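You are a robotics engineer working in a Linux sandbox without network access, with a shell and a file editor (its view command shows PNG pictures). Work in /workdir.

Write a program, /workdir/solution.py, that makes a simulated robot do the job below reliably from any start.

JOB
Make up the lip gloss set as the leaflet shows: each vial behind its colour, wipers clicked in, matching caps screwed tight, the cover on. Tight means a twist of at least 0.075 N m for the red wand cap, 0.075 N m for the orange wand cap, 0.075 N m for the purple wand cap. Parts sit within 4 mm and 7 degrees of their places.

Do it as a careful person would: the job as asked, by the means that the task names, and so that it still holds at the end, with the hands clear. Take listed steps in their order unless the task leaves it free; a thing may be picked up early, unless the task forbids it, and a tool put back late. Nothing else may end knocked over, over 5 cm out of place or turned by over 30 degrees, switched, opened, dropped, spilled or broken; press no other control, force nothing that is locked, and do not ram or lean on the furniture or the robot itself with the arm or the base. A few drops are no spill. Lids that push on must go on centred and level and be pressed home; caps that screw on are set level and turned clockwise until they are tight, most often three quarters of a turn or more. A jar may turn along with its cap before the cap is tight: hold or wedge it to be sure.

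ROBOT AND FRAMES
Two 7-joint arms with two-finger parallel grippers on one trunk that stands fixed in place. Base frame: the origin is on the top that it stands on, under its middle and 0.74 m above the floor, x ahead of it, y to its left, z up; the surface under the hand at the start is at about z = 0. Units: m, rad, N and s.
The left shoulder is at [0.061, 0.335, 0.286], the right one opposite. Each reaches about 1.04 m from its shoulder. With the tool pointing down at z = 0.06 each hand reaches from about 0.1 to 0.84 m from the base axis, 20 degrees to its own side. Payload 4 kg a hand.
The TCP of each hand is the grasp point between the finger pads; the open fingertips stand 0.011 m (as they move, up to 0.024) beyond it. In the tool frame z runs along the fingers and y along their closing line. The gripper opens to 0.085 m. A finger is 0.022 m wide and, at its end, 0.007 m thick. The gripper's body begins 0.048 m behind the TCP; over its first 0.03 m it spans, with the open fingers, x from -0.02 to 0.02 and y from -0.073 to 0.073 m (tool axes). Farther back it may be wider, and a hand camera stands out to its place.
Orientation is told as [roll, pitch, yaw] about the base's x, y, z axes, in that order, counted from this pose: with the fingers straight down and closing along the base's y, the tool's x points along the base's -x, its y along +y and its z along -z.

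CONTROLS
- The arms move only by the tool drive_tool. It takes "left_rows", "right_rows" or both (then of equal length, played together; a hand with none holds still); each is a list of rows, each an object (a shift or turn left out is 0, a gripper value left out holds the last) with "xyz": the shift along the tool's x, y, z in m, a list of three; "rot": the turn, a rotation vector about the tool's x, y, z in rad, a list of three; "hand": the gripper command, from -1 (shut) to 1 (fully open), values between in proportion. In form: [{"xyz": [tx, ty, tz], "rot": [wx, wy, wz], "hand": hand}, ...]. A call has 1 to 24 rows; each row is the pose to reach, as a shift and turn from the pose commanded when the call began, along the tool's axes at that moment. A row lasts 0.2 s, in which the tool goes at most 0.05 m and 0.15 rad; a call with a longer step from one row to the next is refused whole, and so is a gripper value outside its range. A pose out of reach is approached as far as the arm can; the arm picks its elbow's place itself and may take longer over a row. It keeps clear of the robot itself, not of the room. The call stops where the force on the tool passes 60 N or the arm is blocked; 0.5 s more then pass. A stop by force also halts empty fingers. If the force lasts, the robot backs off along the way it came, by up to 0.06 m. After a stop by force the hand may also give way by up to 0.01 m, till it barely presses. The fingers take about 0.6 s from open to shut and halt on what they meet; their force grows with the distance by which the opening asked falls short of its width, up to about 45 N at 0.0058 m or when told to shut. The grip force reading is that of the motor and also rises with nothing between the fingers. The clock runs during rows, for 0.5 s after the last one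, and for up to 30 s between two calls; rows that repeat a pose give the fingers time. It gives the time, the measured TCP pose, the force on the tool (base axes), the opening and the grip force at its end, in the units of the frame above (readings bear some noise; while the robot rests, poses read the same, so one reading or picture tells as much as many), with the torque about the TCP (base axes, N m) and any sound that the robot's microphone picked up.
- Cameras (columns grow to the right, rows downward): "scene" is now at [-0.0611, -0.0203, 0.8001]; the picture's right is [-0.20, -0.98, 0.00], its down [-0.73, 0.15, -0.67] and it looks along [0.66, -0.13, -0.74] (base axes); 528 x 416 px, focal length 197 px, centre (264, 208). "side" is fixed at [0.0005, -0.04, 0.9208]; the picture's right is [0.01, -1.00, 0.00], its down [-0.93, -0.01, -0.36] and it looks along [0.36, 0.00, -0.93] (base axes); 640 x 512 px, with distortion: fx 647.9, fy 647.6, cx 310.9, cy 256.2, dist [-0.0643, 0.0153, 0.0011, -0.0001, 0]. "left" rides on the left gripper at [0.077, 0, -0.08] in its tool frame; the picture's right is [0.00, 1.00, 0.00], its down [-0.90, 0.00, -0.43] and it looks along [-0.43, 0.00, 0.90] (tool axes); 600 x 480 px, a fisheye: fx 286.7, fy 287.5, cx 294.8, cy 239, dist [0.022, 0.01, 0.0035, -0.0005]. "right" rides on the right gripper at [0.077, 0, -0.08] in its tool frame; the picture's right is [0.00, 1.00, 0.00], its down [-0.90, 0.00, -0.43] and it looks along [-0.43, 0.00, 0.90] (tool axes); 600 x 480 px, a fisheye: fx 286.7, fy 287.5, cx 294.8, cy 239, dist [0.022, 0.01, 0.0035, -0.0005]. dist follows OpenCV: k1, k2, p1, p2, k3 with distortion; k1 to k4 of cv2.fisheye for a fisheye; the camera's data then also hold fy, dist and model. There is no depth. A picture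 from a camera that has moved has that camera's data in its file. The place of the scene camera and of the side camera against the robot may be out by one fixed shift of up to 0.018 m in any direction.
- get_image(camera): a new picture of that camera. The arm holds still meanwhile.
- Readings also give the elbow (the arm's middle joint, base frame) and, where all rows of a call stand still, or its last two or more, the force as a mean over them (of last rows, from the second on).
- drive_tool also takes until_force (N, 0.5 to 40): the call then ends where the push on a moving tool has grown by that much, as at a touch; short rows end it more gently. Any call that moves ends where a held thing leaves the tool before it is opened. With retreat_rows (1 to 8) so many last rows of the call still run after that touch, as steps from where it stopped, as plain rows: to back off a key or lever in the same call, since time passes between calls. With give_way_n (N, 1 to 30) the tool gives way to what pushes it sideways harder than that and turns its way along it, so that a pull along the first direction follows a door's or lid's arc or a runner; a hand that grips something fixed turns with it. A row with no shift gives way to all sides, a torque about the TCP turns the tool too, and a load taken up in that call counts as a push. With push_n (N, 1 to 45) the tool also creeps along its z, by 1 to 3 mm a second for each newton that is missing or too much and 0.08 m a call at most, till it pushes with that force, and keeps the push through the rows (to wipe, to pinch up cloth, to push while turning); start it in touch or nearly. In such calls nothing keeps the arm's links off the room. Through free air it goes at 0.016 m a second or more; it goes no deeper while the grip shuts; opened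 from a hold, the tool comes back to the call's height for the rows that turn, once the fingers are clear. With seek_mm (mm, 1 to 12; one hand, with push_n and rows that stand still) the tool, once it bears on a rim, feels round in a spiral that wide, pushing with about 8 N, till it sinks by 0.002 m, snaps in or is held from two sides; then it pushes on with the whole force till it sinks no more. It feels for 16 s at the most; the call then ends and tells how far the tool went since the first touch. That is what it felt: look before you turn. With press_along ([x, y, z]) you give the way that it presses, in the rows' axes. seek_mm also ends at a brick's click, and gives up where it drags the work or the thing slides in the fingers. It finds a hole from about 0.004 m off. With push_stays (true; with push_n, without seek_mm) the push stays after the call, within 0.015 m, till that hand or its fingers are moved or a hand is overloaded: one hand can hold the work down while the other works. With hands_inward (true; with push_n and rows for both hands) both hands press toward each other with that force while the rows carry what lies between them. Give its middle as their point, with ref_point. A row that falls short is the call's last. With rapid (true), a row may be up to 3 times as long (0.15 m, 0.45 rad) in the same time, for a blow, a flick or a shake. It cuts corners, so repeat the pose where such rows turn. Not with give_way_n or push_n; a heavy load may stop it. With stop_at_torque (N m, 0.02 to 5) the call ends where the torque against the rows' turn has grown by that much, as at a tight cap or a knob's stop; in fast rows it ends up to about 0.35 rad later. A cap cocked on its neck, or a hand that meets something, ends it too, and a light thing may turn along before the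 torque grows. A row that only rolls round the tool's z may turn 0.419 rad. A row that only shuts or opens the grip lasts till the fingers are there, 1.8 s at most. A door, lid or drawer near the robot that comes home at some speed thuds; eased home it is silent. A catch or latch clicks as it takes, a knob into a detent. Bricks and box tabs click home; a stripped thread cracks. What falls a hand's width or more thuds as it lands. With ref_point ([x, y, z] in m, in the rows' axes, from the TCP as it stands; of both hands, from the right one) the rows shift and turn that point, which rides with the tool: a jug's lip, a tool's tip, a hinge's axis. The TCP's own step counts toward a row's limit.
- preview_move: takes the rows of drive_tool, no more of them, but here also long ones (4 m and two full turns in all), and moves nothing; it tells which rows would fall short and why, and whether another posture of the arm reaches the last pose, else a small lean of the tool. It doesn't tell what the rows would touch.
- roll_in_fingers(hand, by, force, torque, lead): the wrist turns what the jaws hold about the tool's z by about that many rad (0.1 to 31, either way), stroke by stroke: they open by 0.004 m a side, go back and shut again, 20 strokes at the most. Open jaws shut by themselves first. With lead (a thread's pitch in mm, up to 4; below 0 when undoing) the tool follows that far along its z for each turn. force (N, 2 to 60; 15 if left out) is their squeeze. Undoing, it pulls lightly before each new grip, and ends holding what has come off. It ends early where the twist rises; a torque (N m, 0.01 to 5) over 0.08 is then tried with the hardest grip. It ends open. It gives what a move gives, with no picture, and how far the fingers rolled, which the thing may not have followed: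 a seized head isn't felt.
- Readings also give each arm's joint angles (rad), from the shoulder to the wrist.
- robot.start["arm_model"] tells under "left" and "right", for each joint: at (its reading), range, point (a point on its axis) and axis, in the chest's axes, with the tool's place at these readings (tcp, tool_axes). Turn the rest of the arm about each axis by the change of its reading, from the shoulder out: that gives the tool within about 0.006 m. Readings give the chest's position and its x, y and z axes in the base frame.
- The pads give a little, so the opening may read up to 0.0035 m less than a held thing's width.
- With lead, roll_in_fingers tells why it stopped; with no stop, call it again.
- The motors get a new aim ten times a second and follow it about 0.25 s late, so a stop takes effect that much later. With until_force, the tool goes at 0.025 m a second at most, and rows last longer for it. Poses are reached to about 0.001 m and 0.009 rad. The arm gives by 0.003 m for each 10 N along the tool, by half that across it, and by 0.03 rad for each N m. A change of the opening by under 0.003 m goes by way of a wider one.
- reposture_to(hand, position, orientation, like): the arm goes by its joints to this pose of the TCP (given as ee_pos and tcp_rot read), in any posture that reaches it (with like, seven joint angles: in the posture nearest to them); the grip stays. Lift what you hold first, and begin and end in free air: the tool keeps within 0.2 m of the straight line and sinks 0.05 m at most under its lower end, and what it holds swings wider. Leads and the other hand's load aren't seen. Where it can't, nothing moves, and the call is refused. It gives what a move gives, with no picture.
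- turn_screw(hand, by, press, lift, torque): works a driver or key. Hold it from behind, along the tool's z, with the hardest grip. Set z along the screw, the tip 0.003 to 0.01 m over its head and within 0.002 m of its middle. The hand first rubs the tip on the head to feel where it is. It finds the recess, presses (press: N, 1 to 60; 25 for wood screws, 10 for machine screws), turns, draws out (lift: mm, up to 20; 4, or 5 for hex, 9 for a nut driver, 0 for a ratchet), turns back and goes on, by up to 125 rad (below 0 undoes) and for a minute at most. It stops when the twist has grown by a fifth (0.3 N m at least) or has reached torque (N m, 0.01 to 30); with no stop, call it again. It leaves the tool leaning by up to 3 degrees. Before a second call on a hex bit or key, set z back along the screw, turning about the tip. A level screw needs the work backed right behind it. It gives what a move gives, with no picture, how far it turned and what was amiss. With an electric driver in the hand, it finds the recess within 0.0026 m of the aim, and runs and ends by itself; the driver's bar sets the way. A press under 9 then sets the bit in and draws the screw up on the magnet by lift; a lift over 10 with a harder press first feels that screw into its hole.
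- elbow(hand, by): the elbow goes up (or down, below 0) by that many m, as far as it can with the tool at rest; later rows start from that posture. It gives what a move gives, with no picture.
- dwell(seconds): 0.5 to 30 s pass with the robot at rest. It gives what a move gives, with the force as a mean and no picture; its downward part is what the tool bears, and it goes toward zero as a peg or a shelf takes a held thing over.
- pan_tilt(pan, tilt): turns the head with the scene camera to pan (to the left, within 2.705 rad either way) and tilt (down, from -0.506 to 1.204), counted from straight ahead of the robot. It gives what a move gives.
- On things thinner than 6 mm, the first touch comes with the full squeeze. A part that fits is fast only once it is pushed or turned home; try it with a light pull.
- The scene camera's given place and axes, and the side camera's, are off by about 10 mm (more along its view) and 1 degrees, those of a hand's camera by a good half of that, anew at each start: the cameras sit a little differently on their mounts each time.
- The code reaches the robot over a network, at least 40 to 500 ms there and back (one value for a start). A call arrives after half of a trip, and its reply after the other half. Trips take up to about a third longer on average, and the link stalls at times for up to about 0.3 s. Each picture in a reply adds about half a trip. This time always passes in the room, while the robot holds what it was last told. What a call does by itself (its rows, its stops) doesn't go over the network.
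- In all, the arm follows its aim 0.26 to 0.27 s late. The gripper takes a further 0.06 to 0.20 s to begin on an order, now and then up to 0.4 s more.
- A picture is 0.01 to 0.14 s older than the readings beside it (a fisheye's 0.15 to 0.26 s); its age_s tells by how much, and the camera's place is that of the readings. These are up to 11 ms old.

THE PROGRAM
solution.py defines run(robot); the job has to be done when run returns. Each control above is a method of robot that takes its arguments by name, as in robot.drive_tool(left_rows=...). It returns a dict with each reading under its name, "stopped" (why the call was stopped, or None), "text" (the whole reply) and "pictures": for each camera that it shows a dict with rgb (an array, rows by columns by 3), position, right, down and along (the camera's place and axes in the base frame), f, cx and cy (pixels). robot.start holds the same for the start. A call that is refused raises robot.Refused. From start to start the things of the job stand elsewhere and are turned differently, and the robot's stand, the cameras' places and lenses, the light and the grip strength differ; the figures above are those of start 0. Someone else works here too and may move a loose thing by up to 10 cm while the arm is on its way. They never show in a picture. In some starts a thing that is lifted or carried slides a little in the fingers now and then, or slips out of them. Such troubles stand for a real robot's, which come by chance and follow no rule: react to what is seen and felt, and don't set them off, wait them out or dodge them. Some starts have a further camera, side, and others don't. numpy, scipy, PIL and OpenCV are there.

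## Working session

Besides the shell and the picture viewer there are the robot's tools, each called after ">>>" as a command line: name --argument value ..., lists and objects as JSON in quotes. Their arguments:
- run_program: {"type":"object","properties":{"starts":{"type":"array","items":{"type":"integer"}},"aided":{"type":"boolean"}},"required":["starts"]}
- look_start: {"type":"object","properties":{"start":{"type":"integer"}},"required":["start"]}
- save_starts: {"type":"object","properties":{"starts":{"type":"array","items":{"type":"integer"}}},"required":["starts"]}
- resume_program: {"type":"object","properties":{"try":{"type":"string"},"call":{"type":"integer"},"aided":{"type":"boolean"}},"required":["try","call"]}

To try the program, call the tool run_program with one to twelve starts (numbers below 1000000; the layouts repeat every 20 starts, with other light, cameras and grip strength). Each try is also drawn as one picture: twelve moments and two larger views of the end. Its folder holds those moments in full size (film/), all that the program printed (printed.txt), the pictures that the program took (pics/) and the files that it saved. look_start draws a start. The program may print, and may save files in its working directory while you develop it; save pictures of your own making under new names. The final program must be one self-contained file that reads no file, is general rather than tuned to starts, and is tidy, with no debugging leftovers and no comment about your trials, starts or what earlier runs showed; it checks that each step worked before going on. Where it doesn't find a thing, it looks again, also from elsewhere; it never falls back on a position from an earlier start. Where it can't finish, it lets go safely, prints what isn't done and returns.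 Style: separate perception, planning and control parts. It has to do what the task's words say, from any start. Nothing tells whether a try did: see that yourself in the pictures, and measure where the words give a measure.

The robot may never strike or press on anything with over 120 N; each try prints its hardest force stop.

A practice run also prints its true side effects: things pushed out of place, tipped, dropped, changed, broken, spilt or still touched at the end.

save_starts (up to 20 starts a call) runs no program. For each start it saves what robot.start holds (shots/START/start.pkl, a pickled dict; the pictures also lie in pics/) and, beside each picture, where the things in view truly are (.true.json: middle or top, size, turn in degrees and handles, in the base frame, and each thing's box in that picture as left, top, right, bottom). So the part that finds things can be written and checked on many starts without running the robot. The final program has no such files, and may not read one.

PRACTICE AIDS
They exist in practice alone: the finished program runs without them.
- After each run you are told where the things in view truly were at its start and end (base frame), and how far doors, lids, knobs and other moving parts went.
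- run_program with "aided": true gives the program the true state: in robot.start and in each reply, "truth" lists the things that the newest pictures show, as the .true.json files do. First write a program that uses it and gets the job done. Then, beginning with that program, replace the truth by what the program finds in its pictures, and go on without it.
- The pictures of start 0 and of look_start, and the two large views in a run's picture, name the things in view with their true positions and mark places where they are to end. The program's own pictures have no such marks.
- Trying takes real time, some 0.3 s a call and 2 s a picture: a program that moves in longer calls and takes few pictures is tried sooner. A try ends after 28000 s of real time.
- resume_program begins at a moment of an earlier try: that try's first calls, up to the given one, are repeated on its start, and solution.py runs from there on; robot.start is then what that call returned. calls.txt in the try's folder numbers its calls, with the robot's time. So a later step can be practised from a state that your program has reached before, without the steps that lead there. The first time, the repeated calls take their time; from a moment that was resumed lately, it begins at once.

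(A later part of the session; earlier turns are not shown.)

>>> run_program --starts '[78,79,80,81,82,83,84,85,86,87,88,91]'

```text
start 78: the program ran to its end; ended at 1152 s after 445 calls; force stops 0; side effects: none; picture: runs/037_start78/film.png
truly, at the start (base frame, m): gloss stand middle [0.284, 0.022, 0.015], turned -116.0 degrees; red gloss vial middle [0.343, 0.282, 0.044], turned -24.0 degrees; orange gloss vial middle [0.345, 0.236, 0.044], turned -99.0 degrees; purple gloss vial middle [0.363, 0.345, 0.044], turned -99.0 degrees; clear cover middle [0.355, -0.255, 0.058], turned -97.0 degrees; white wiper middle [0.291, 0.339, 0.017], turned 62.0 degrees; red wand cap middle [0.255, -0.298, 0.055], turned -97.0 degrees; white wiper middle [0.282, 0.303, 0.017], turned -99.0 degrees; orange wand cap middle [0.267, -0.189, 0.055], turned -97.0 degrees; white wiper middle [0.273, 0.248, 0.017], turned -99.0 degrees; purple wand cap middle [0.261, -0.244, 0.055], turned -97.0 degrees; gloss set leaflet middle [0.554, -0.014, 0.133], turned -87.0 degrees; wand board middle [0.306, -0.249, 0.032], turned -97.0 degrees; vial board middle [0.32, 0.296, 0.009], turned -99.0 degrees
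truly, at the end (base frame, m): gloss stand middle [0.285, 0.021, 0.015], turned -119.0 degrees; red gloss vial middle [0.305, 0.058, 0.048], turned -120.0 degrees; orange gloss vial middle [0.285, 0.021, 0.048], turned 150.0 degrees; purple gloss vial middle [0.264, -0.015, 0.048], turned 149.0 degrees; clear cover middle [0.285, 0.022, 0.061], turned -119.0 degrees; white wiper middle [0.264, -0.015, 0.078], turned 23.0 degrees; red wand cap middle [0.305, 0.058, 0.063], turned 167.0 degrees; white wiper middle [0.285, 0.021, 0.078], turned -131.0 degrees; orange wand cap middle [0.285, 0.021, 0.063], turned -70.0 degrees; white wiper middle [0.305, 0.058, 0.078], turned -162.0 degrees; purple wand cap middle [0.264, -0.015, 0.063], turned -70.0 degrees; vial board middle [0.32, 0.296, 0.009], turned -99.0 degrees; wand board middle [0.306, -0.249, 0.032], turned -97.0 degrees
The set is made up.

start 79: the program ran to its end; ended at 2962 s after 1034 calls; force stops 0; side effects: none; picture: runs/037_start79/film.png
truly, at the start (base frame, m): gloss stand middle [0.27, 0.061, 0.015], turned -149.0 degrees; red gloss vial middle [0.319, 0.259, 0.044], turned -82.0 degrees; orange gloss vial middle [0.326, 0.204, 0.044], turned -82.0 degrees; purple gloss vial middle [0.311, 0.313, 0.044], turned -82.0 degrees; clear cover middle [0.328, -0.218, 0.058], turned -101.0 degrees; white wiper middle [0.239, 0.303, 0.017], turned -82.0 degrees; red wand cap middle [0.21, -0.23, 0.054], turned -14.0 degrees; white wiper middle [0.246, 0.249, 0.017], turned -82.0 degrees; orange wand cap middle [0.246, -0.145, 0.055], turned -101.0 degrees; white wiper middle [0.254, 0.194, 0.017], turned -82.0 degrees; purple wand cap middle [0.217, -0.188, 0.054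], turned -95.0 degrees; gloss set leaflet middle [0.512, -0.009, 0.133], turned -92.0 degrees; wand board middle [0.279, -0.208, 0.032], turned -101.0 degrees; vial board middle [0.284, 0.254, 0.009], turned -82.0 degrees
truly, at the end (base frame, m): gloss stand middle [0.27, 0.061, 0.015], turned -149.0 degrees; red gloss vial middle [0.165, 0.099, 0.011], turned 89.0 degrees; orange gloss vial middle [0.326, 0.204, 0.044], turned -82.0 degrees; purple gloss vial middle [0.311, 0.313, 0.044], turned -82.0 degrees; clear cover middle [0.328, -0.218, 0.058], turned -101.0 degrees; white wiper middle [0.239, 0.303, 0.017], turned -82.0 degrees; red wand cap middle [0.21, -0.23, 0.054], turned -14.0 degrees; white wiper middle [0.246, 0.249, 0.017], turned -82.0 degrees; orange wand cap middle [0.246, -0.145, 0.055], turned -101.0 degrees; white wiper middle [0.254, 0.194, 0.017], turned -82.0 degrees; purple wand cap middle [0.217, -0.188, 0.054], turned -95.0 degrees; vial board middle [0.284, 0.254, 0.009], turned -82.0 degrees; wand board middle [0.279, -0.208, 0.032], turned -101.0 degrees
Trying again: the red vial slipped out of the fingers
Trying again: no hand can take hold of the red vial
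Trying again: no hand can take hold of the red vial
Trying again: no hand can take hold of the red vial
Trying again: no hand can take hold of the red vial
Trying again: no hand can take hold of the red vial
Trying again: no hand can take hold of the red vial
Stopped, as no hand can take hold of the red vial.
Still to do: stand the red vial behind its colour; stand the orange vial behind its colour; stand the purple vial behind its colour; click a wiper into the red vial; click a wiper into the orange vial; click a wiper into the purple vial; screw the red cap tight; screw the orange cap tight; screw the purple cap tight; put the cover on.

start 80: the program ran to its end; ended at 1065 s after 429 calls; force stops 0; side effects: none; picture: runs/037_start80/film.png
truly, at the start (base frame, m): gloss stand middle [0.431, 0.026, 0.015], turned 143.0 degrees; red gloss vial middle [0.429, 0.255, 0.044], turned -86.0 degrees; orange gloss vial middle [0.433, 0.2, 0.044], turned -86.0 degrees; purple gloss vial middle [0.425, 0.31, 0.044], turned -86.0 degrees; clear cover middle [0.409, -0.249, 0.058], turned -116.0 degrees; white wiper middle [0.344, 0.305, 0.017], turned 153.0 degrees; red wand cap middle [0.3, -0.257, 0.055], turned -116.0 degrees; white wiper middle [0.348, 0.245, 0.017], turned -131.0 degrees; orange wand cap middle [0.338, -0.135, 0.054], turned -26.0 degrees; white wiper middle [0.356, 0.205, 0.017], turned -143.0 degrees; purple wand cap middle [0.324, -0.208, 0.055], turned -116.0 degrees; gloss set leaflet middle [0.618, 0.02, 0.133], turned -90.0 degrees; wand board middle [0.364, -0.227, 0.032], turned -116.0 degrees; vial board middle [0.394, 0.252, 0.009], turned -86.0 degrees
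truly, at the end (base frame, m): gloss stand middle [0.432, 0.026, 0.015], turned 141.0 degrees; red gloss vial middle [0.465, -0.001, 0.048], turned -39.0 degrees; orange gloss vial middle [0.432, 0.026, 0.048], turned -131.0 degrees; purple gloss vial middle [0.4, 0.052, 0.048], turned -131.0 degrees; clear cover middle [0.433, 0.025, 0.061], turned 141.0 degrees; white wiper middle [0.4, 0.052, 0.078], turned 124.0 degrees; red wand cap middle [0.465, -0.001, 0.063], turned -178.0 degrees; white wiper middle [0.465, -0.001, 0.078], turned 178.0 degrees; orange wand cap middle [0.432, 0.026, 0.063], turned -88.0 degrees; white wiper middle [0.432, 0.026, 0.078], turned -118.0 degrees; purple wand cap middle [0.4, 0.052, 0.063], turned -178.0 degrees; vial board middle [0.394, 0.252, 0.009], turned -86.0 degrees; wand board middle [0.364, -0.227, 0.032], turned -116.0 degrees
The set is made up.

start 81: the program ran to its end; ended at 1194 s after 418 calls; force stops 0; side effects: none; picture: runs/037_start81/film.png
truly, at the start (base frame, m): gloss stand middle [0.34, 0.09, 0.015], turned 168.0 degrees; red gloss vial middle [0.349, 0.367, 0.044], turned -101.0 degrees; orange gloss vial middle [0.356, 0.318, 0.044], turned -74.0 degrees; purple gloss vial middle [0.36, 0.421, 0.044], turned -101.0 degrees; clear cover middle [0.363, -0.109, 0.058], turned -86.0 degrees; white wiper middle [0.288, 0.435, 0.017], turned -101.0 degrees; red wand cap middle [0.272, -0.171, 0.055], turned -86.0 degrees; white wiper middle [0.293, 0.39, 0.017], turned 151.0 degrees; orange wand cap middle [0.264, -0.061, 0.055], turned -86.0 degrees; white wiper middle [0.265, 0.337, 0.017], turned -111.0 degrees; purple wand cap middle [0.268, -0.116, 0.055],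 turned -86.0 degrees; gloss set leaflet middle [0.539, 0.09, 0.133], turned -90.0 degrees; wand board middle [0.313, -0.113, 0.032], turned -86.0 degrees; vial board middle [0.315, 0.373, 0.009], turned -101.0 degrees
truly, at the end (base frame, m): gloss stand middle [0.34, 0.09, 0.015], turned 167.0 degrees; red gloss vial middle [0.381, 0.081, 0.048], turned 76.0 degrees; orange gloss vial middle [0.34, 0.09, 0.048], turned -104.0 degrees; purple gloss vial middle [0.3, 0.099, 0.048], turned -105.0 degrees; clear cover middle [0.341, 0.089, 0.061], turned 167.0 degrees; white wiper middle [0.3, 0.099, 0.078], turned -160.0 degrees; red wand cap middle [0.381, 0.081, 0.063], turned -118.0 degrees; white wiper middle [0.34, 0.09, 0.078], turned 127.0 degrees; orange wand cap middle [0.34, 0.09, 0.063], turned -148.0 degrees; white wiper middle [0.381, 0.081, 0.078], turned -115.0 degrees; purple wand cap middle [0.3, 0.099, 0.063], turned -149.0 degrees; vial board middle [0.315, 0.373, 0.009], turned -101.0 degrees; wand board middle [0.313, -0.113, 0.032], turned -86.0 degrees; gloss set leaflet middle [0.539, 0.09, 0.133], turned -90.0 degrees
The set is made up.

start 82: the program ran to its end; ended at 1561 s after 628 calls; force stops 0; side effects: none; picture: runs/037_start82/film.png
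truly, at the start (base frame, m): gloss stand middle [0.209, 0.256, 0.015], turned -68.0 degrees; red gloss vial middle [0.42, 0.232, 0.044], turned -88.0 degrees; orange gloss vial middle [0.421, 0.177, 0.044], turned -88.0 degrees; purple gloss vial middle [0.418, 0.287, 0.044], turned -88.0 degrees; clear cover middle [0.372, -0.257, 0.058], turned -82.0 degrees; white wiper middle [0.345, 0.285, 0.017], turned -88.0 degrees; red wand cap middle [0.285, -0.324, 0.055], turned -82.0 degrees; white wiper middle [0.347, 0.23, 0.017], turned -88.0 degrees; orange wand cap middle [0.288, -0.199, 0.054], turned 179.0 degrees; white wiper middle [0.348, 0.175, 0.017], turned -88.0 degrees; purple wand cap middle [0.301, -0.281, 0.054], turned 22.0 degrees; gloss set leaflet middle [0.611, 0.037, 0.133], turned -93.0 degrees; vial board middle [0.385, 0.231, 0.009], turned -88.0 degrees; wand board middle [0.323, -0.264, 0.032], turned -82.0 degrees
truly, at the end (base frame, m): gloss stand middle [0.24, 0.16, 0.015], turned -99.0 degrees; red gloss vial middle [0.247, 0.202, 0.048], turned -11.0 degrees; orange gloss vial middle [0.241, 0.16, 0.048], turned -100.0 degrees; purple gloss vial middle [0.234, 0.119, 0.048], turned 169.0 degrees; clear cover middle [0.24, 0.16, 0.061], turned -100.0 degrees; white wiper middle [0.234, 0.119, 0.078], turned 141.0 degrees; red wand cap middle [0.247, 0.202, 0.063], turned -172.0 degrees; white wiper middle [0.241, 0.16, 0.078], turned -155.0 degrees; orange wand cap middle [0.241, 0.16, 0.063], turned -156.0 degrees; white wiper middle [0.247, 0.202, 0.078], turned -179.0 degrees; purple wand cap middle [0.234, 0.119, 0.063], turned 82.0 degrees; wand board middle [0.322, -0.264, 0.032], turned -82.0 degrees; vial board middle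 [0.385, 0.231, 0.009], turned -88.0 degrees
Trying again: the wiper slipped out of the fingers
Trying again: the wiper slipped out of the fingers
Trying again: the wiper slipped out of the fingers
Trying again: the right arm was stopped: stopped in row 8 (right hand): the force on the tool changed by as much as was asked; the commanded pose now lies on the row's line, as far along as the tool got
Trying again: the cover slipped out of the fingers
The set is made up.

start 83: the program ran to its end; ended at 1249 s after 452 calls; force stops 0; side effects: none; picture: runs/037_start83/film.png
truly, at the start (base frame, m): gloss stand middle [0.165, 0.36, 0.015], turned -73.0 degrees; red gloss vial middle [0.368, 0.425, 0.044], turned -83.0 degrees; orange gloss vial middle [0.375, 0.37, 0.044], turned -83.0 degrees; purple gloss vial middle [0.361, 0.479, 0.044], turned -83.0 degrees; clear cover middle [0.363, -0.069, 0.058], turned 55.0 degrees; white wiper middle [0.289, 0.47, 0.017], turned -83.0 degrees; red wand cap middle [0.277, -0.152, 0.055], turned -72.0 degrees; white wiper middle [0.318, 0.398, 0.017], turned -169.0 degrees; orange wand cap middle [0.26, -0.035, 0.054], turned 24.0 degrees; white wiper middle [0.317, 0.353, 0.017], turned -141.0 degrees; purple wand cap middle [0.26, -0.099, 0.055], turned -72.0 degrees; wand board middle [0.303, -0.085, 0.032], turned -72.0 degrees; gloss set leaflet middle [0.556, 0.168, 0.133], turned -93.0 degrees; vial board middle [0.334, 0.42, 0.009], turned -83.0 degrees
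truly, at the end (base frame, m): gloss stand middle [0.281, 0.2, 0.015], turned -75.0 degrees; red gloss vial middle [0.27, 0.241, 0.048], turned -166.0 degrees; orange gloss vial middle [0.281, 0.2, 0.048], turned -165.0 degrees; purple gloss vial middle [0.292, 0.16, 0.048], turned -167.0 degrees; clear cover middle [0.281, 0.2, 0.061], turned 106.0 degrees; white wiper middle [0.281, 0.2, 0.078], turned -139.0 degrees; red wand cap middle [0.27, 0.241, 0.063], turned -15.0 degrees; white wiper middle [0.292, 0.16, 0.078], turned 131.0 degrees; orange wand cap middle [0.281, 0.2, 0.063], turned 69.0 degrees; white wiper middle [0.27, 0.241, 0.078], turned -176.0 degrees; purple wand cap middle [0.292, 0.16, 0.063], turned -14.0 degrees; vial board middle [0.333, 0.42, 0.009], turned -83.0 degrees; gloss set leaflet middle [0.556, 0.168, 0.133], turned -93.0 degrees; wand board middle [0.302, -0.085, 0.032], turned -72.0 degrees
The set is made up.

start 84: the program ran to its end; ended at 1237 s after 486 calls; force stops 0; side effects: none; picture: runs/037_start84/film.png
truly, at the start (base frame, m): gloss stand middle [0.112, 0.013, 0.015], turned 78.0 degrees; red gloss vial middle [0.353, 0.271, 0.044], turned 100.0 degrees; orange gloss vial middle [0.372, 0.232, 0.044], turned -78.0 degrees; purple gloss vial middle [0.339, 0.344, 0.044], turned -160.0 degrees; clear cover middle [0.362, -0.219, 0.058], turned -114.0 degrees; white wiper middle [0.277, 0.324, 0.017], turned -78.0 degrees; red wand cap middle [0.253, -0.231, 0.055], turned -114.0 degrees; white wiper middle [0.289, 0.27, 0.017], turned -78.0 degrees; orange wand cap middle [0.297, -0.13, 0.055], turned -114.0 degrees; white wiper middle [0.301, 0.216, 0.017], turned -78.0 degrees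; purple wand cap middle [0.275, -0.181, 0.055], turned -114.0 degrees; gloss set leaflet middle [0.564, 0.044, 0.133], turned -90.0 degrees; wand board middle [0.316, -0.199, 0.032], turned -114.0 degrees; vial board middle [0.326, 0.278, 0.009], turned -78.0 degrees
truly, at the end (base frame, m): gloss stand middle [0.162, 0.019, 0.015], turned 77.0 degrees; red gloss vial middle [0.153, -0.022, 0.048], turned 76.0 degrees; orange gloss vial middle [0.162, 0.019, 0.048], turned 166.0 degrees; purple gloss vial middle [0.171, 0.06, 0.048], turned 75.0 degrees; clear cover middle [0.161, 0.018, 0.061], turned -103.0 degrees; white wiper middle [0.171, 0.06, 0.078], turned -161.0 degrees; red wand cap middle [0.153, -0.022, 0.063], turned -85.0 degrees; white wiper middle [0.153, -0.022, 0.078], turned -134.0 degrees; orange wand cap middle [0.162, 0.019, 0.063], turned -85.0 degrees; white wiper middle [0.162, 0.019, 0.078], turned -140.0 degrees; purple wand cap middle [0.171, 0.06, 0.063], turned -85.0 degrees; vial board middle [0.326, 0.278, 0.009], turned -77.0 degrees; wand board middle [0.316, -0.199, 0.032], turned -114.0 degrees
The set is made up.

start 85: the program ran to its end; ended at 1225 s after 431 calls; force stops 0; side effects: none; picture: runs/037_start85/film.png
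truly, at the start (base frame, m): gloss stand middle [0.296, 0.172, 0.015], turned 150.0 degrees; red gloss vial middle [0.381, 0.376, 0.044], turned -76.0 degrees; orange gloss vial middle [0.395, 0.323, 0.044], turned -76.0 degrees; purple gloss vial middle [0.367, 0.429, 0.044], turned -76.0 degrees; clear cover middle [0.449, -0.144, 0.058], turned -100.0 degrees; white wiper middle [0.283, 0.4, 0.017], turned 32.0 degrees; red wand cap middle [0.346, -0.182, 0.055], turned -100.0 degrees; white wiper middle [0.31, 0.358, 0.017], turned -76.0 degrees; orange wand cap middle [0.364, -0.074, 0.055], turned -100.0 degrees; white wiper middle [0.324, 0.305, 0.017], turned -76.0 degrees; purple wand cap middle [0.355, -0.128, 0.055], turned -100.0 degrees; gloss set leaflet middle [0.618, 0.12, 0.133], turned -90.0 degrees; wand board middle [0.399, -0.136, 0.032], turned -100.0 degrees; vial board middle [0.347, 0.367, 0.009], turned -76.0 degrees; pearl knob middle [0.56, 0.013, 0.678], turned -90.0 degrees; top frame middle [0.587, 0.163, 0.684], turned -90.0 degrees
truly, at the end (base frame, m): gloss stand middle [0.296, 0.172, 0.015], turned 148.0 degrees; red gloss vial middle [0.331, 0.15, 0.048], turned -33.0 degrees; orange gloss vial middle [0.296, 0.172, 0.048], turned -124.0 degrees; purple gloss vial middle [0.26, 0.195, 0.048], turned -124.0 degrees; clear cover middle [0.297, 0.172, 0.061], turned -32.0 degrees; white wiper middle [0.296, 0.172, 0.078], turned -41.0 degrees; red wand cap middle [0.331, 0.15, 0.063], turned -13.0 degrees; white wiper middle [0.26, 0.195, 0.078], turned -101.0 degrees; orange wand cap middle [0.296, 0.172, 0.063], turned -13.0 degrees; white wiper middle [0.331, 0.15, 0.078], turned -100.0 degrees; purple wand cap middle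 [0.26, 0.195, 0.063], turned -13.0 degrees; vial board middle [0.347, 0.367, 0.009], turned -76.0 degrees; wand board middle [0.399, -0.136, 0.032], turned -100.0 degrees; gloss set leaflet middle [0.618, 0.12, 0.133], turned -90.0 degrees
The set is made up.

start 86: the program ran to its end; ended at 1112 s after 438 calls; force stops 0; side effects: none; picture: runs/037_start86/film.png
truly, at the start (base frame, m): gloss stand middle [0.188, -0.051, 0.015], turned 35.0 degrees; red gloss vial middle [0.299, 0.208, 0.044], turned -107.0 degrees; orange gloss vial middle [0.282, 0.155, 0.044], turned -107.0 degrees; purple gloss vial middle [0.315, 0.261, 0.044], turned -107.0 degrees; clear cover middle [0.357, -0.316, 0.058], turned -161.0 degrees; white wiper middle [0.257, 0.285, 0.017], turned 58.0 degrees; red wand cap middle [0.252, -0.353, 0.055], turned -90.0 degrees; white wiper middle [0.229, 0.229, 0.017], turned -107.0 degrees; orange wand cap middle [0.252, -0.243, 0.055], turned -90.0 degrees; white wiper middle [0.203, 0.161, 0.017], turned 68.0 degrees; purple wand cap middle [0.252, -0.298, 0.055], turned -90.0 degrees; gloss set leaflet middle [0.501, -0.023, 0.133], turned -91.0 degrees; wand board middle [0.297, -0.298, 0.032], turned -90.0 degrees; vial board middle [0.265, 0.218, 0.009], turned -107.0 degrees
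truly, at the end (base frame, m): gloss stand middle [0.188, -0.051, 0.015], turned 33.0 degrees; red gloss vial middle [0.153, -0.074, 0.048], turned -59.0 degrees; orange gloss vial middle [0.188, -0.051, 0.048], turned 121.0 degrees; purple gloss vial middle [0.224, -0.028, 0.048], turned 121.0 degrees; clear cover middle [0.188, -0.051, 0.061], turned -147.0 degrees; white wiper middle [0.224, -0.028, 0.078], turned -110.0 degrees; red wand cap middle [0.153, -0.074, 0.063], turned -34.0 degrees; white wiper middle [0.188, -0.051, 0.078], turned -47.0 degrees; orange wand cap middle [0.188, -0.051, 0.063], turned -91.0 degrees; white wiper middle [0.153, -0.074, 0.078], turned 71.0 degrees; purple wand cap middle [0.224, -0.028, 0.063], turned -63.0 degrees; wand board middle [0.297, -0.298, 0.032], turned -90.0 degrees; vial board middle [0.264, 0.219, 0.009], turned -107.0 degrees; gloss set leaflet middle [0.501, -0.023, 0.133], turned -91.0 degrees
The set is made up.

start 87: the program ran to its end; ended at 1142 s after 435 calls; force stops 0; side effects: none; picture: runs/037_start87/film.png
truly, at the start (base frame, m): gloss stand middle [0.257, 0.11, 0.015], turned 0.0 degrees; red gloss vial middle [0.368, 0.344, 0.044], turned -105.0 degrees; orange gloss vial middle [0.339, 0.31, 0.044], turned 89.0 degrees; purple gloss vial middle [0.369, 0.402, 0.044], turned 177.0 degrees; clear cover middle [0.383, -0.181, 0.058], turned -107.0 degrees; white wiper middle [0.316, 0.408, 0.017], turned 101.0 degrees; red wand cap middle [0.276, -0.205, 0.055], turned -107.0 degrees; white wiper middle [0.297, 0.363, 0.017], turned -105.0 degrees; orange wand cap middle [0.309, -0.1, 0.055], turned -107.0 degrees; white wiper middle [0.284, 0.326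, 0.017], turned 119.0 degrees; purple wand cap middle [0.314, -0.144, 0.054], turned -58.0 degrees; wand board middle [0.335, -0.166, 0.032], turned -107.0 degrees; gloss set leaflet middle [0.568, 0.12, 0.133], turned -90.0 degrees; vial board middle [0.334, 0.353, 0.009], turned -105.0 degrees
truly, at the end (base frame, m): gloss stand middle [0.257, 0.11, 0.015], turned -3.0 degrees; red gloss vial middle [0.215, 0.112, 0.048], turned 86.0 degrees; orange gloss vial middle [0.257, 0.11, 0.048], turned 86.0 degrees; purple gloss vial middle [0.299, 0.108, 0.048], turned 175.0 degrees; clear cover middle [0.256, 0.11, 0.061], turned 177.0 degrees; white wiper middle [0.299, 0.108, 0.078], turned 75.0 degrees; red wand cap middle [0.215, 0.112, 0.063], turned -112.0 degrees; white wiper middle [0.257, 0.11, 0.078], turned -119.0 degrees; orange wand cap middle [0.257, 0.11, 0.063], turned -142.0 degrees; white wiper middle [0.215, 0.112, 0.078], turned 62.0 degrees; purple wand cap middle [0.299, 0.108, 0.063], turned -61.0 degrees; vial board middle [0.333, 0.354, 0.009], turned -105.0 degrees; wand board middle [0.335, -0.166, 0.032], turned -108.0 degrees; gloss set leaflet middle [0.568, 0.12, 0.133], turned -90.0 degrees
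The set is made up.

start 88: the program ran to its end; ended at 89 s after 28 calls; force stops 0; side effects: none; picture: runs/037_start88/film.png
truly, at the start (base frame, m): gloss stand middle [0.216, 0.068, 0.015], turned 147.0 degrees; red gloss vial middle [0.323, 0.265, 0.044], turned -86.0 degrees; orange gloss vial middle [0.327, 0.21, 0.044], turned -86.0 degrees; purple gloss vial middle [0.319, 0.32, 0.044], turned -86.0 degrees; clear cover middle [0.351, -0.199, 0.058], turned 93.0 degrees; white wiper middle [0.262, 0.319, 0.017], turned 42.0 degrees; red wand cap middle [0.268, -0.303, 0.055], turned -72.0 degrees; white wiper middle [0.25, 0.26, 0.017], turned -86.0 degrees; orange wand cap middle [0.235, -0.198, 0.055], turned -72.0 degrees; white wiper middle [0.254, 0.224, 0.017], turned -72.0 degrees; purple wand cap middle [0.252, -0.251, 0.055], turned -72.0 degrees; gloss set leaflet middle [0.56, -0.01, 0.133], turned -90.0 degrees; wand board middle [0.294, -0.237, 0.032], turned -72.0 degrees; vial board middle [0.288, 0.263, 0.009], turned -86.0 degrees
truly, at the end (base frame, m): gloss stand middle [0.216, 0.068, 0.015], turned 147.0 degrees; red gloss vial middle [0.323, 0.265, 0.044], turned -86.0 degrees; orange gloss vial middle [0.327, 0.21, 0.044], turned -86.0 degrees; purple gloss vial middle [0.319, 0.32, 0.044], turned -86.0 degrees; clear cover middle [0.351, -0.199, 0.058], turned 93.0 degrees; white wiper middle [0.262, 0.319, 0.017], turned 42.0 degrees; red wand cap middle [0.268, -0.303, 0.055], turned -72.0 degrees; white wiper middle [0.25, 0.26, 0.017], turned -86.0 degrees; orange wand cap middle [0.235, -0.198, 0.055], turned -72.0 degrees; white wiper middle [0.254, 0.224, 0.017], turned -72.0 degrees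; purple wand cap middle [0.252, -0.251, 0.055], turned -72.0 degrees; wand board middle [0.294, -0.237, 0.032], turned -72.0 degrees; vial board middle [0.288, 0.263, 0.009], turned -86.0 degrees; gloss set leaflet middle [0.56, -0.01, 0.133], turned -90.0 degrees
Trying again: the right camera's pictures of the stand disagree
Trying again: the right camera's pictures of the stand disagree
Trying again: the right camera's pictures of the stand disagree
Trying again: the right camera's pictures of the stand disagree
Trying again: the right camera's pictures of the stand disagree
Trying again: the right camera's pictures of the stand disagree
Trying again: the right camera's pictures of the stand disagree
Stopped, as the right camera's pictures of the stand disagree.
Trying again: the right arm has no clear way
Trying again: the right arm has no clear way
Trying again: the right arm has no clear way
Trying again: the right arm has no clear way
Trying again: the right arm has no clear way
Trying again: the right arm has no clear way
Trying again: the right arm has no clear way
Still to do: calibrate the right camera; calibrate the left camera; find the parts; bring the stand within reach; read the stand's labels; stand the red vial behind its colour; stand the orange vial behind its colour; stand the purple vial behind its colour; click a wiper into the red vial; click a wiper into the orange vial; click a wiper into the purple vial; screw the red cap tight; screw the orange cap tight; screw the purple cap tight; put the cover on.

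start 91: the program ran to its end; ended at 1233 s after 426 calls; force stops 0; side effects: none; picture: runs/037_start91/film.png
truly, at the start (base frame, m): gloss stand middle [0.306, 0.02, 0.015], turned 134.0 degrees; red gloss vial middle [0.338, 0.277, 0.044], turned -118.0 degrees; orange gloss vial middle [0.325, 0.238, 0.044], turned -104.0 degrees; purple gloss vial middle [0.351, 0.345, 0.044], turned -104.0 degrees; clear cover middle [0.328, -0.212, 0.058], turned -84.0 degrees; white wiper middle [0.28, 0.362, 0.017], turned -104.0 degrees; red wand cap middle [0.24, -0.277, 0.055], turned -84.0 degrees; white wiper middle [0.267, 0.309, 0.017], turned -104.0 degrees; orange wand cap middle [0.228, -0.167, 0.055], turned -84.0 degrees; white wiper middle [0.254, 0.255, 0.017], turned -104.0 degrees; purple wand cap middle [0.234, -0.222, 0.055], turned -84.0 degrees; gloss set leaflet middle [0.545, 0.093, 0.133], turned -88.0 degrees; wand board middle [0.279, -0.217, 0.032], turned -84.0 degrees; vial board middle [0.304, 0.3, 0.009], turned -104.0 degrees
truly, at the end (base frame, m): gloss stand middle [0.306, 0.019, 0.015], turned 131.0 degrees; red gloss vial middle [0.334, -0.012, 0.048], turned 130.0 degrees; orange gloss vial middle [0.306, 0.019, 0.048], turned -140.0 degrees; purple gloss vial middle [0.279, 0.051, 0.048], turned -141.0 degrees; clear cover middle [0.306, 0.02, 0.061], turned -49.0 degrees; white wiper middle [0.279, 0.051, 0.078], turned -175.0 degrees; red wand cap middle [0.334, -0.012, 0.063], turned 2.0 degrees; white wiper middle [0.306, 0.019, 0.078], turned -171.0 degrees; orange wand cap middle [0.306, 0.019, 0.063], turned 2.0 degrees; white wiper middle [0.334, -0.012, 0.078], turned -72.0 degrees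; purple wand cap middle [0.279, 0.051, 0.063], turned 3.0 degrees; vial board middle [0.304, 0.3, 0.009], turned -104.0 degrees; wand board middle [0.279, -0.217, 0.032], turned -84.0 degrees; gloss set leaflet middle [0.545, 0.093, 0.133], turned -88.0 degrees
The set is made up.
```

```bash
cd /workdir; ls; ls dev; wc -l dev/p*.py; cat runs/037_start88/trace.txt | head -80
```

```text
dev
pics
runs
shots
solution.py
start0
view
a5.py
bak16
bak17
bak19
bak20
bak23
bak30
bak36
calfits.pkl
ck.sh
col.py
dbg.py
dv.py
e1.py
e10.py
e11.py
e12.py
e13.py
e14.py
e15.py
e16.py
e17.py
e18.py
e19.py
e2.py
e20.py
e21.py
e22.py
e23.py
e24.py
e25.py
e3.py
e4.py
e5.py
e6.py
e7.py
e8.py
e9.py
ed.py
eh.py
eh5.py
g2.py
g3.py
g4.py
geo.py
lib0.py
m.py
mk.sh
mt.pkl
mv.py
o1.txt
old
p0_head.py
p1_see.py
p2_find.py
p3_scene.py
p4_plan.py
p5_ctrl.py
p6_job.py
probe.py
rings.pkl
sm.sh
swivel.py
t1.py
t10.py
t11.py
t12.py
t13.py
t14.py
t15.py
t16.py
t17.py
t18.py
t19.py
t2.py
t20.py
t21.py
t22.py
t23.py
t24.py
t25.py
t26.py
t27.py
t28.py
t29.py
t3.py
t30.py
t31.py
t32.py
t33.py
t34.py
t35.py
t36.py
t37.py
t38.py
t39.py
t4.py
t40.py
t41.py
t42.py
t43.py
t44.py
t45.py
t46.py
t47.py
t48.py
t5.py
t6.py
t7.py
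t8.py
t9.py
tq.sh
tr.sh
trf.sh
v1.py
v2.py
v3.py
v4.py
v5.py
v6.py
xaim.py
xcover.py
xdrop.py
   245 dev/p0_head.py
   336 dev/p1_see.py
   451 dev/p2_find.py
   179 dev/p3_scene.py
   569 dev/p4_plan.py
   238 dev/p5_ctrl.py
   442 dev/p6_job.py
     8 dev/probe.py
  2468 total
#1 t=2 unfold>reposture  L [299.7  41.7 180.3] [0.002, 0.002, 0.0] F [-0.2, 0.7, 0.1] T [-0.02, -0.05, 0.06] w 85.1 0.1 q [ 0.5  0.4 -0.5  1.9  0.2  0.9  2. ] | 
#2 t=11 unfold>reposture  L [310.5 420.  170.1] [-0.002, 0.002, -2.002] F [-0.2, -0.2, 0.4] T [-0.04, -0.03, 0.0] w 85.1 0.0 q [-0.3  0.1  0.1  2.3 -0.   0.8 -0.8] | 
#3 t=13 unfold>reposture  R [ 299.2 -265.7  180.2] [-0.002, 0.0, -0.003] F [-0.1, 0.0, 0.2] T [0.03, 0.0, 0.01] w 85.3 0.0 q [ 2.1 -0.6  1.4  2.3  0.7  1.1  2. ] | 
#4 t=22 unfold>reposture  R [ 310.2 -420.4  170.3] [0.0, 0.0, 2.0] F [-0.6, 0.1, 0.6] T [0.0, -0.03, 0.01] w 85.3 0.1 q [-0.3  0.1  0.1  2.3 -0.   0.8 -0.8] | 
#5 survey>sweep>look PIC 0
#6 t=26 survey>sweep>move>swing>reposture  L [330.6 359.8 179.9] [0.001, -0.002, 3.1] F [0.9, 0.0, 0.4] T [-0.02, -0.01, 0.02] w 85.1 0.0 q [-0.1  0.1 -0.   2.2  0.   0.8  0.2] | 
#7 survey>sweep>look PIC 1
#8 t=28 survey>sweep>move>swing>reposture  L [300.3 199.9 179.7] [-0.003, 0.0, 2.904] F [0.3, -0.9, -0.5] T [-0.01, 0.01, -0.04] w 85.1 0.1 q [ 0.5  0.1 -0.   2.2  0.   0.8 -0.3] | 
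#9 survey>sweep>look PIC 2
#10 t=30 survey>sweep>move>swing>reposture  L [270.2  39.8 180. ] [-0.002, 0.003, 2.601] F [-0.2, -0.4, -0.1] T [0.02, -0.03, 0.0] w 85.1 0.0 q [ 0.9  0.3 -0.   2.   0.   0.9 -0.4] | 
#11 survey>sweep>look PIC 3
#12 t=34 survey>sweep>move>swing>reposture  L [249.8  39.9 180. ] [-0.002, 0.002, 1.602] F [0.3, -0.4, 0.5] T [0.0, -0.02, 0.03] w 85.1 0.1 q [ 1.   0.3 -0.   2.   0.   0.9  0.5] | 
#13 survey>sweep>look PIC 4
#14 t=37 survey>sweep>move>swing>reposture  L [309.8 199.9 179.8] [-0.002, 0.002, 1.604] F [-0.2, 0.8, 0.7] T [-0.02, -0.04, 0.03] w 85.1 0.0 q [ 0.5  0.1  0.   2.2 -0.   0.8  1.1] | 
#15 survey>sweep>look PIC 5
#16 t=43 survey>sweep>move>swing>reposture  L [309.4 420.  169.8] [0.003, -0.002, -1.997] F [-0.4, 0.6, -0.4] T [0.0, -0.02, -0.02] w 85.1 0.0 q [-0.3  0.1  0.   2.3 -0.   0.8 -0.8] | 
#17 survey>sweep>look PIC 6
#18 t=47 survey>sweep>move>swing>reposture  R [ 330.3 -359.8  180.3] [0.003, -0.003, -3.105] F [0.0, -0.1, 0.0] T [0.0, -0.02, 0.0] w 85.3 0.0 q [-0.1  0.1 -0.   2.2  0.   0.8  0.1] | 
#19 survey>sweep>look PIC 7
#20 t=49 survey>sweep>move>swing>reposture  R [ 299.5 -199.3  180.1] [0.004, -0.003, -2.901] F [-0.2, -0.1, -0.7] T [-0.02, 0.04, 0.0] w 85.3 0.1 q [ 0.5  0.1 -0.   2.2  0.   0.8 -0.3] | 
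#21 survey>sweep>look PIC 8
#22 t=52 survey>sweep>move>swing>reposture  R [269.5 -40.  179.2] [0.003, -0.004, -2.602] F [0.1, -0.5, -0.3] T [0.0, -0.03, -0.01] w 85.3 0.0 q [ 0.9  0.3 -0.   2.   0.   0.9 -0.4] | 
#23 survey>sweep>look PIC 9
#24 t=55 survey>sweep>move>swing>reposture  R [249.6 -40.1 180.2] [0.005, -0.002, -1.6] F [0.0, 0.5, 0.4] T [0.01, 0.01, -0.05] w 85.3 0.1 q [ 0.9  0.3 -0.1  2.   0.   0.9  0.5] | 
#25 survey>sweep>look PIC 10
#26 t=58 survey>sweep>move>swing>reposture  R [ 310.2 -200.   180. ] [0.005, 0.0, -1.602] F [0.1, -0.3, -0.4] T [0.02, -0.02, -0.01] w 85.3 0.0 q [ 0.5  0.1  0.1  2.2 -0.   0.8  1.1] | 
#27 survey>sweep>look PIC 11
  SETBACK the right camera's pictures of the stand disagree
  SETBACK the right camera's pictures of the stand disagree
  SETBACK the right camera's pictures of the stand disagree
  SETBACK the right camera's pictures of the stand disagree
  SETBACK the right camera's pictures of the stand disagree
  SETBACK the right camera's pictures of the stand disagree
  SETBACK the right camera's pictures of the stand disagree
  SETBACK the right camera's pictures of the stand disagree
  SETBACK the right arm has no clear way
  SETBACK the right arm has no clear way
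  SETBACK the right arm has no clear way
  SETBACK the right arm has no clear way
  SETBACK the right arm has no clear way
  SETBACK the right arm has no clear way
  SETBACK the right arm has no clear way
  SETBACK the right arm has no clear way
#28 t=89 withdraw>glide>fly  R [ 310.3 -200.   179.9] [0.004, -0.002, -1.602] F [-0.6, -0.4, 0.0] T [-0.03, 0.02, 0.0] w 85.3 0.1 q [ 0.5  0.1  0.1  2.2 -0.   0.8  1.1] | 
END real 306 cpu 80 mem 210
```

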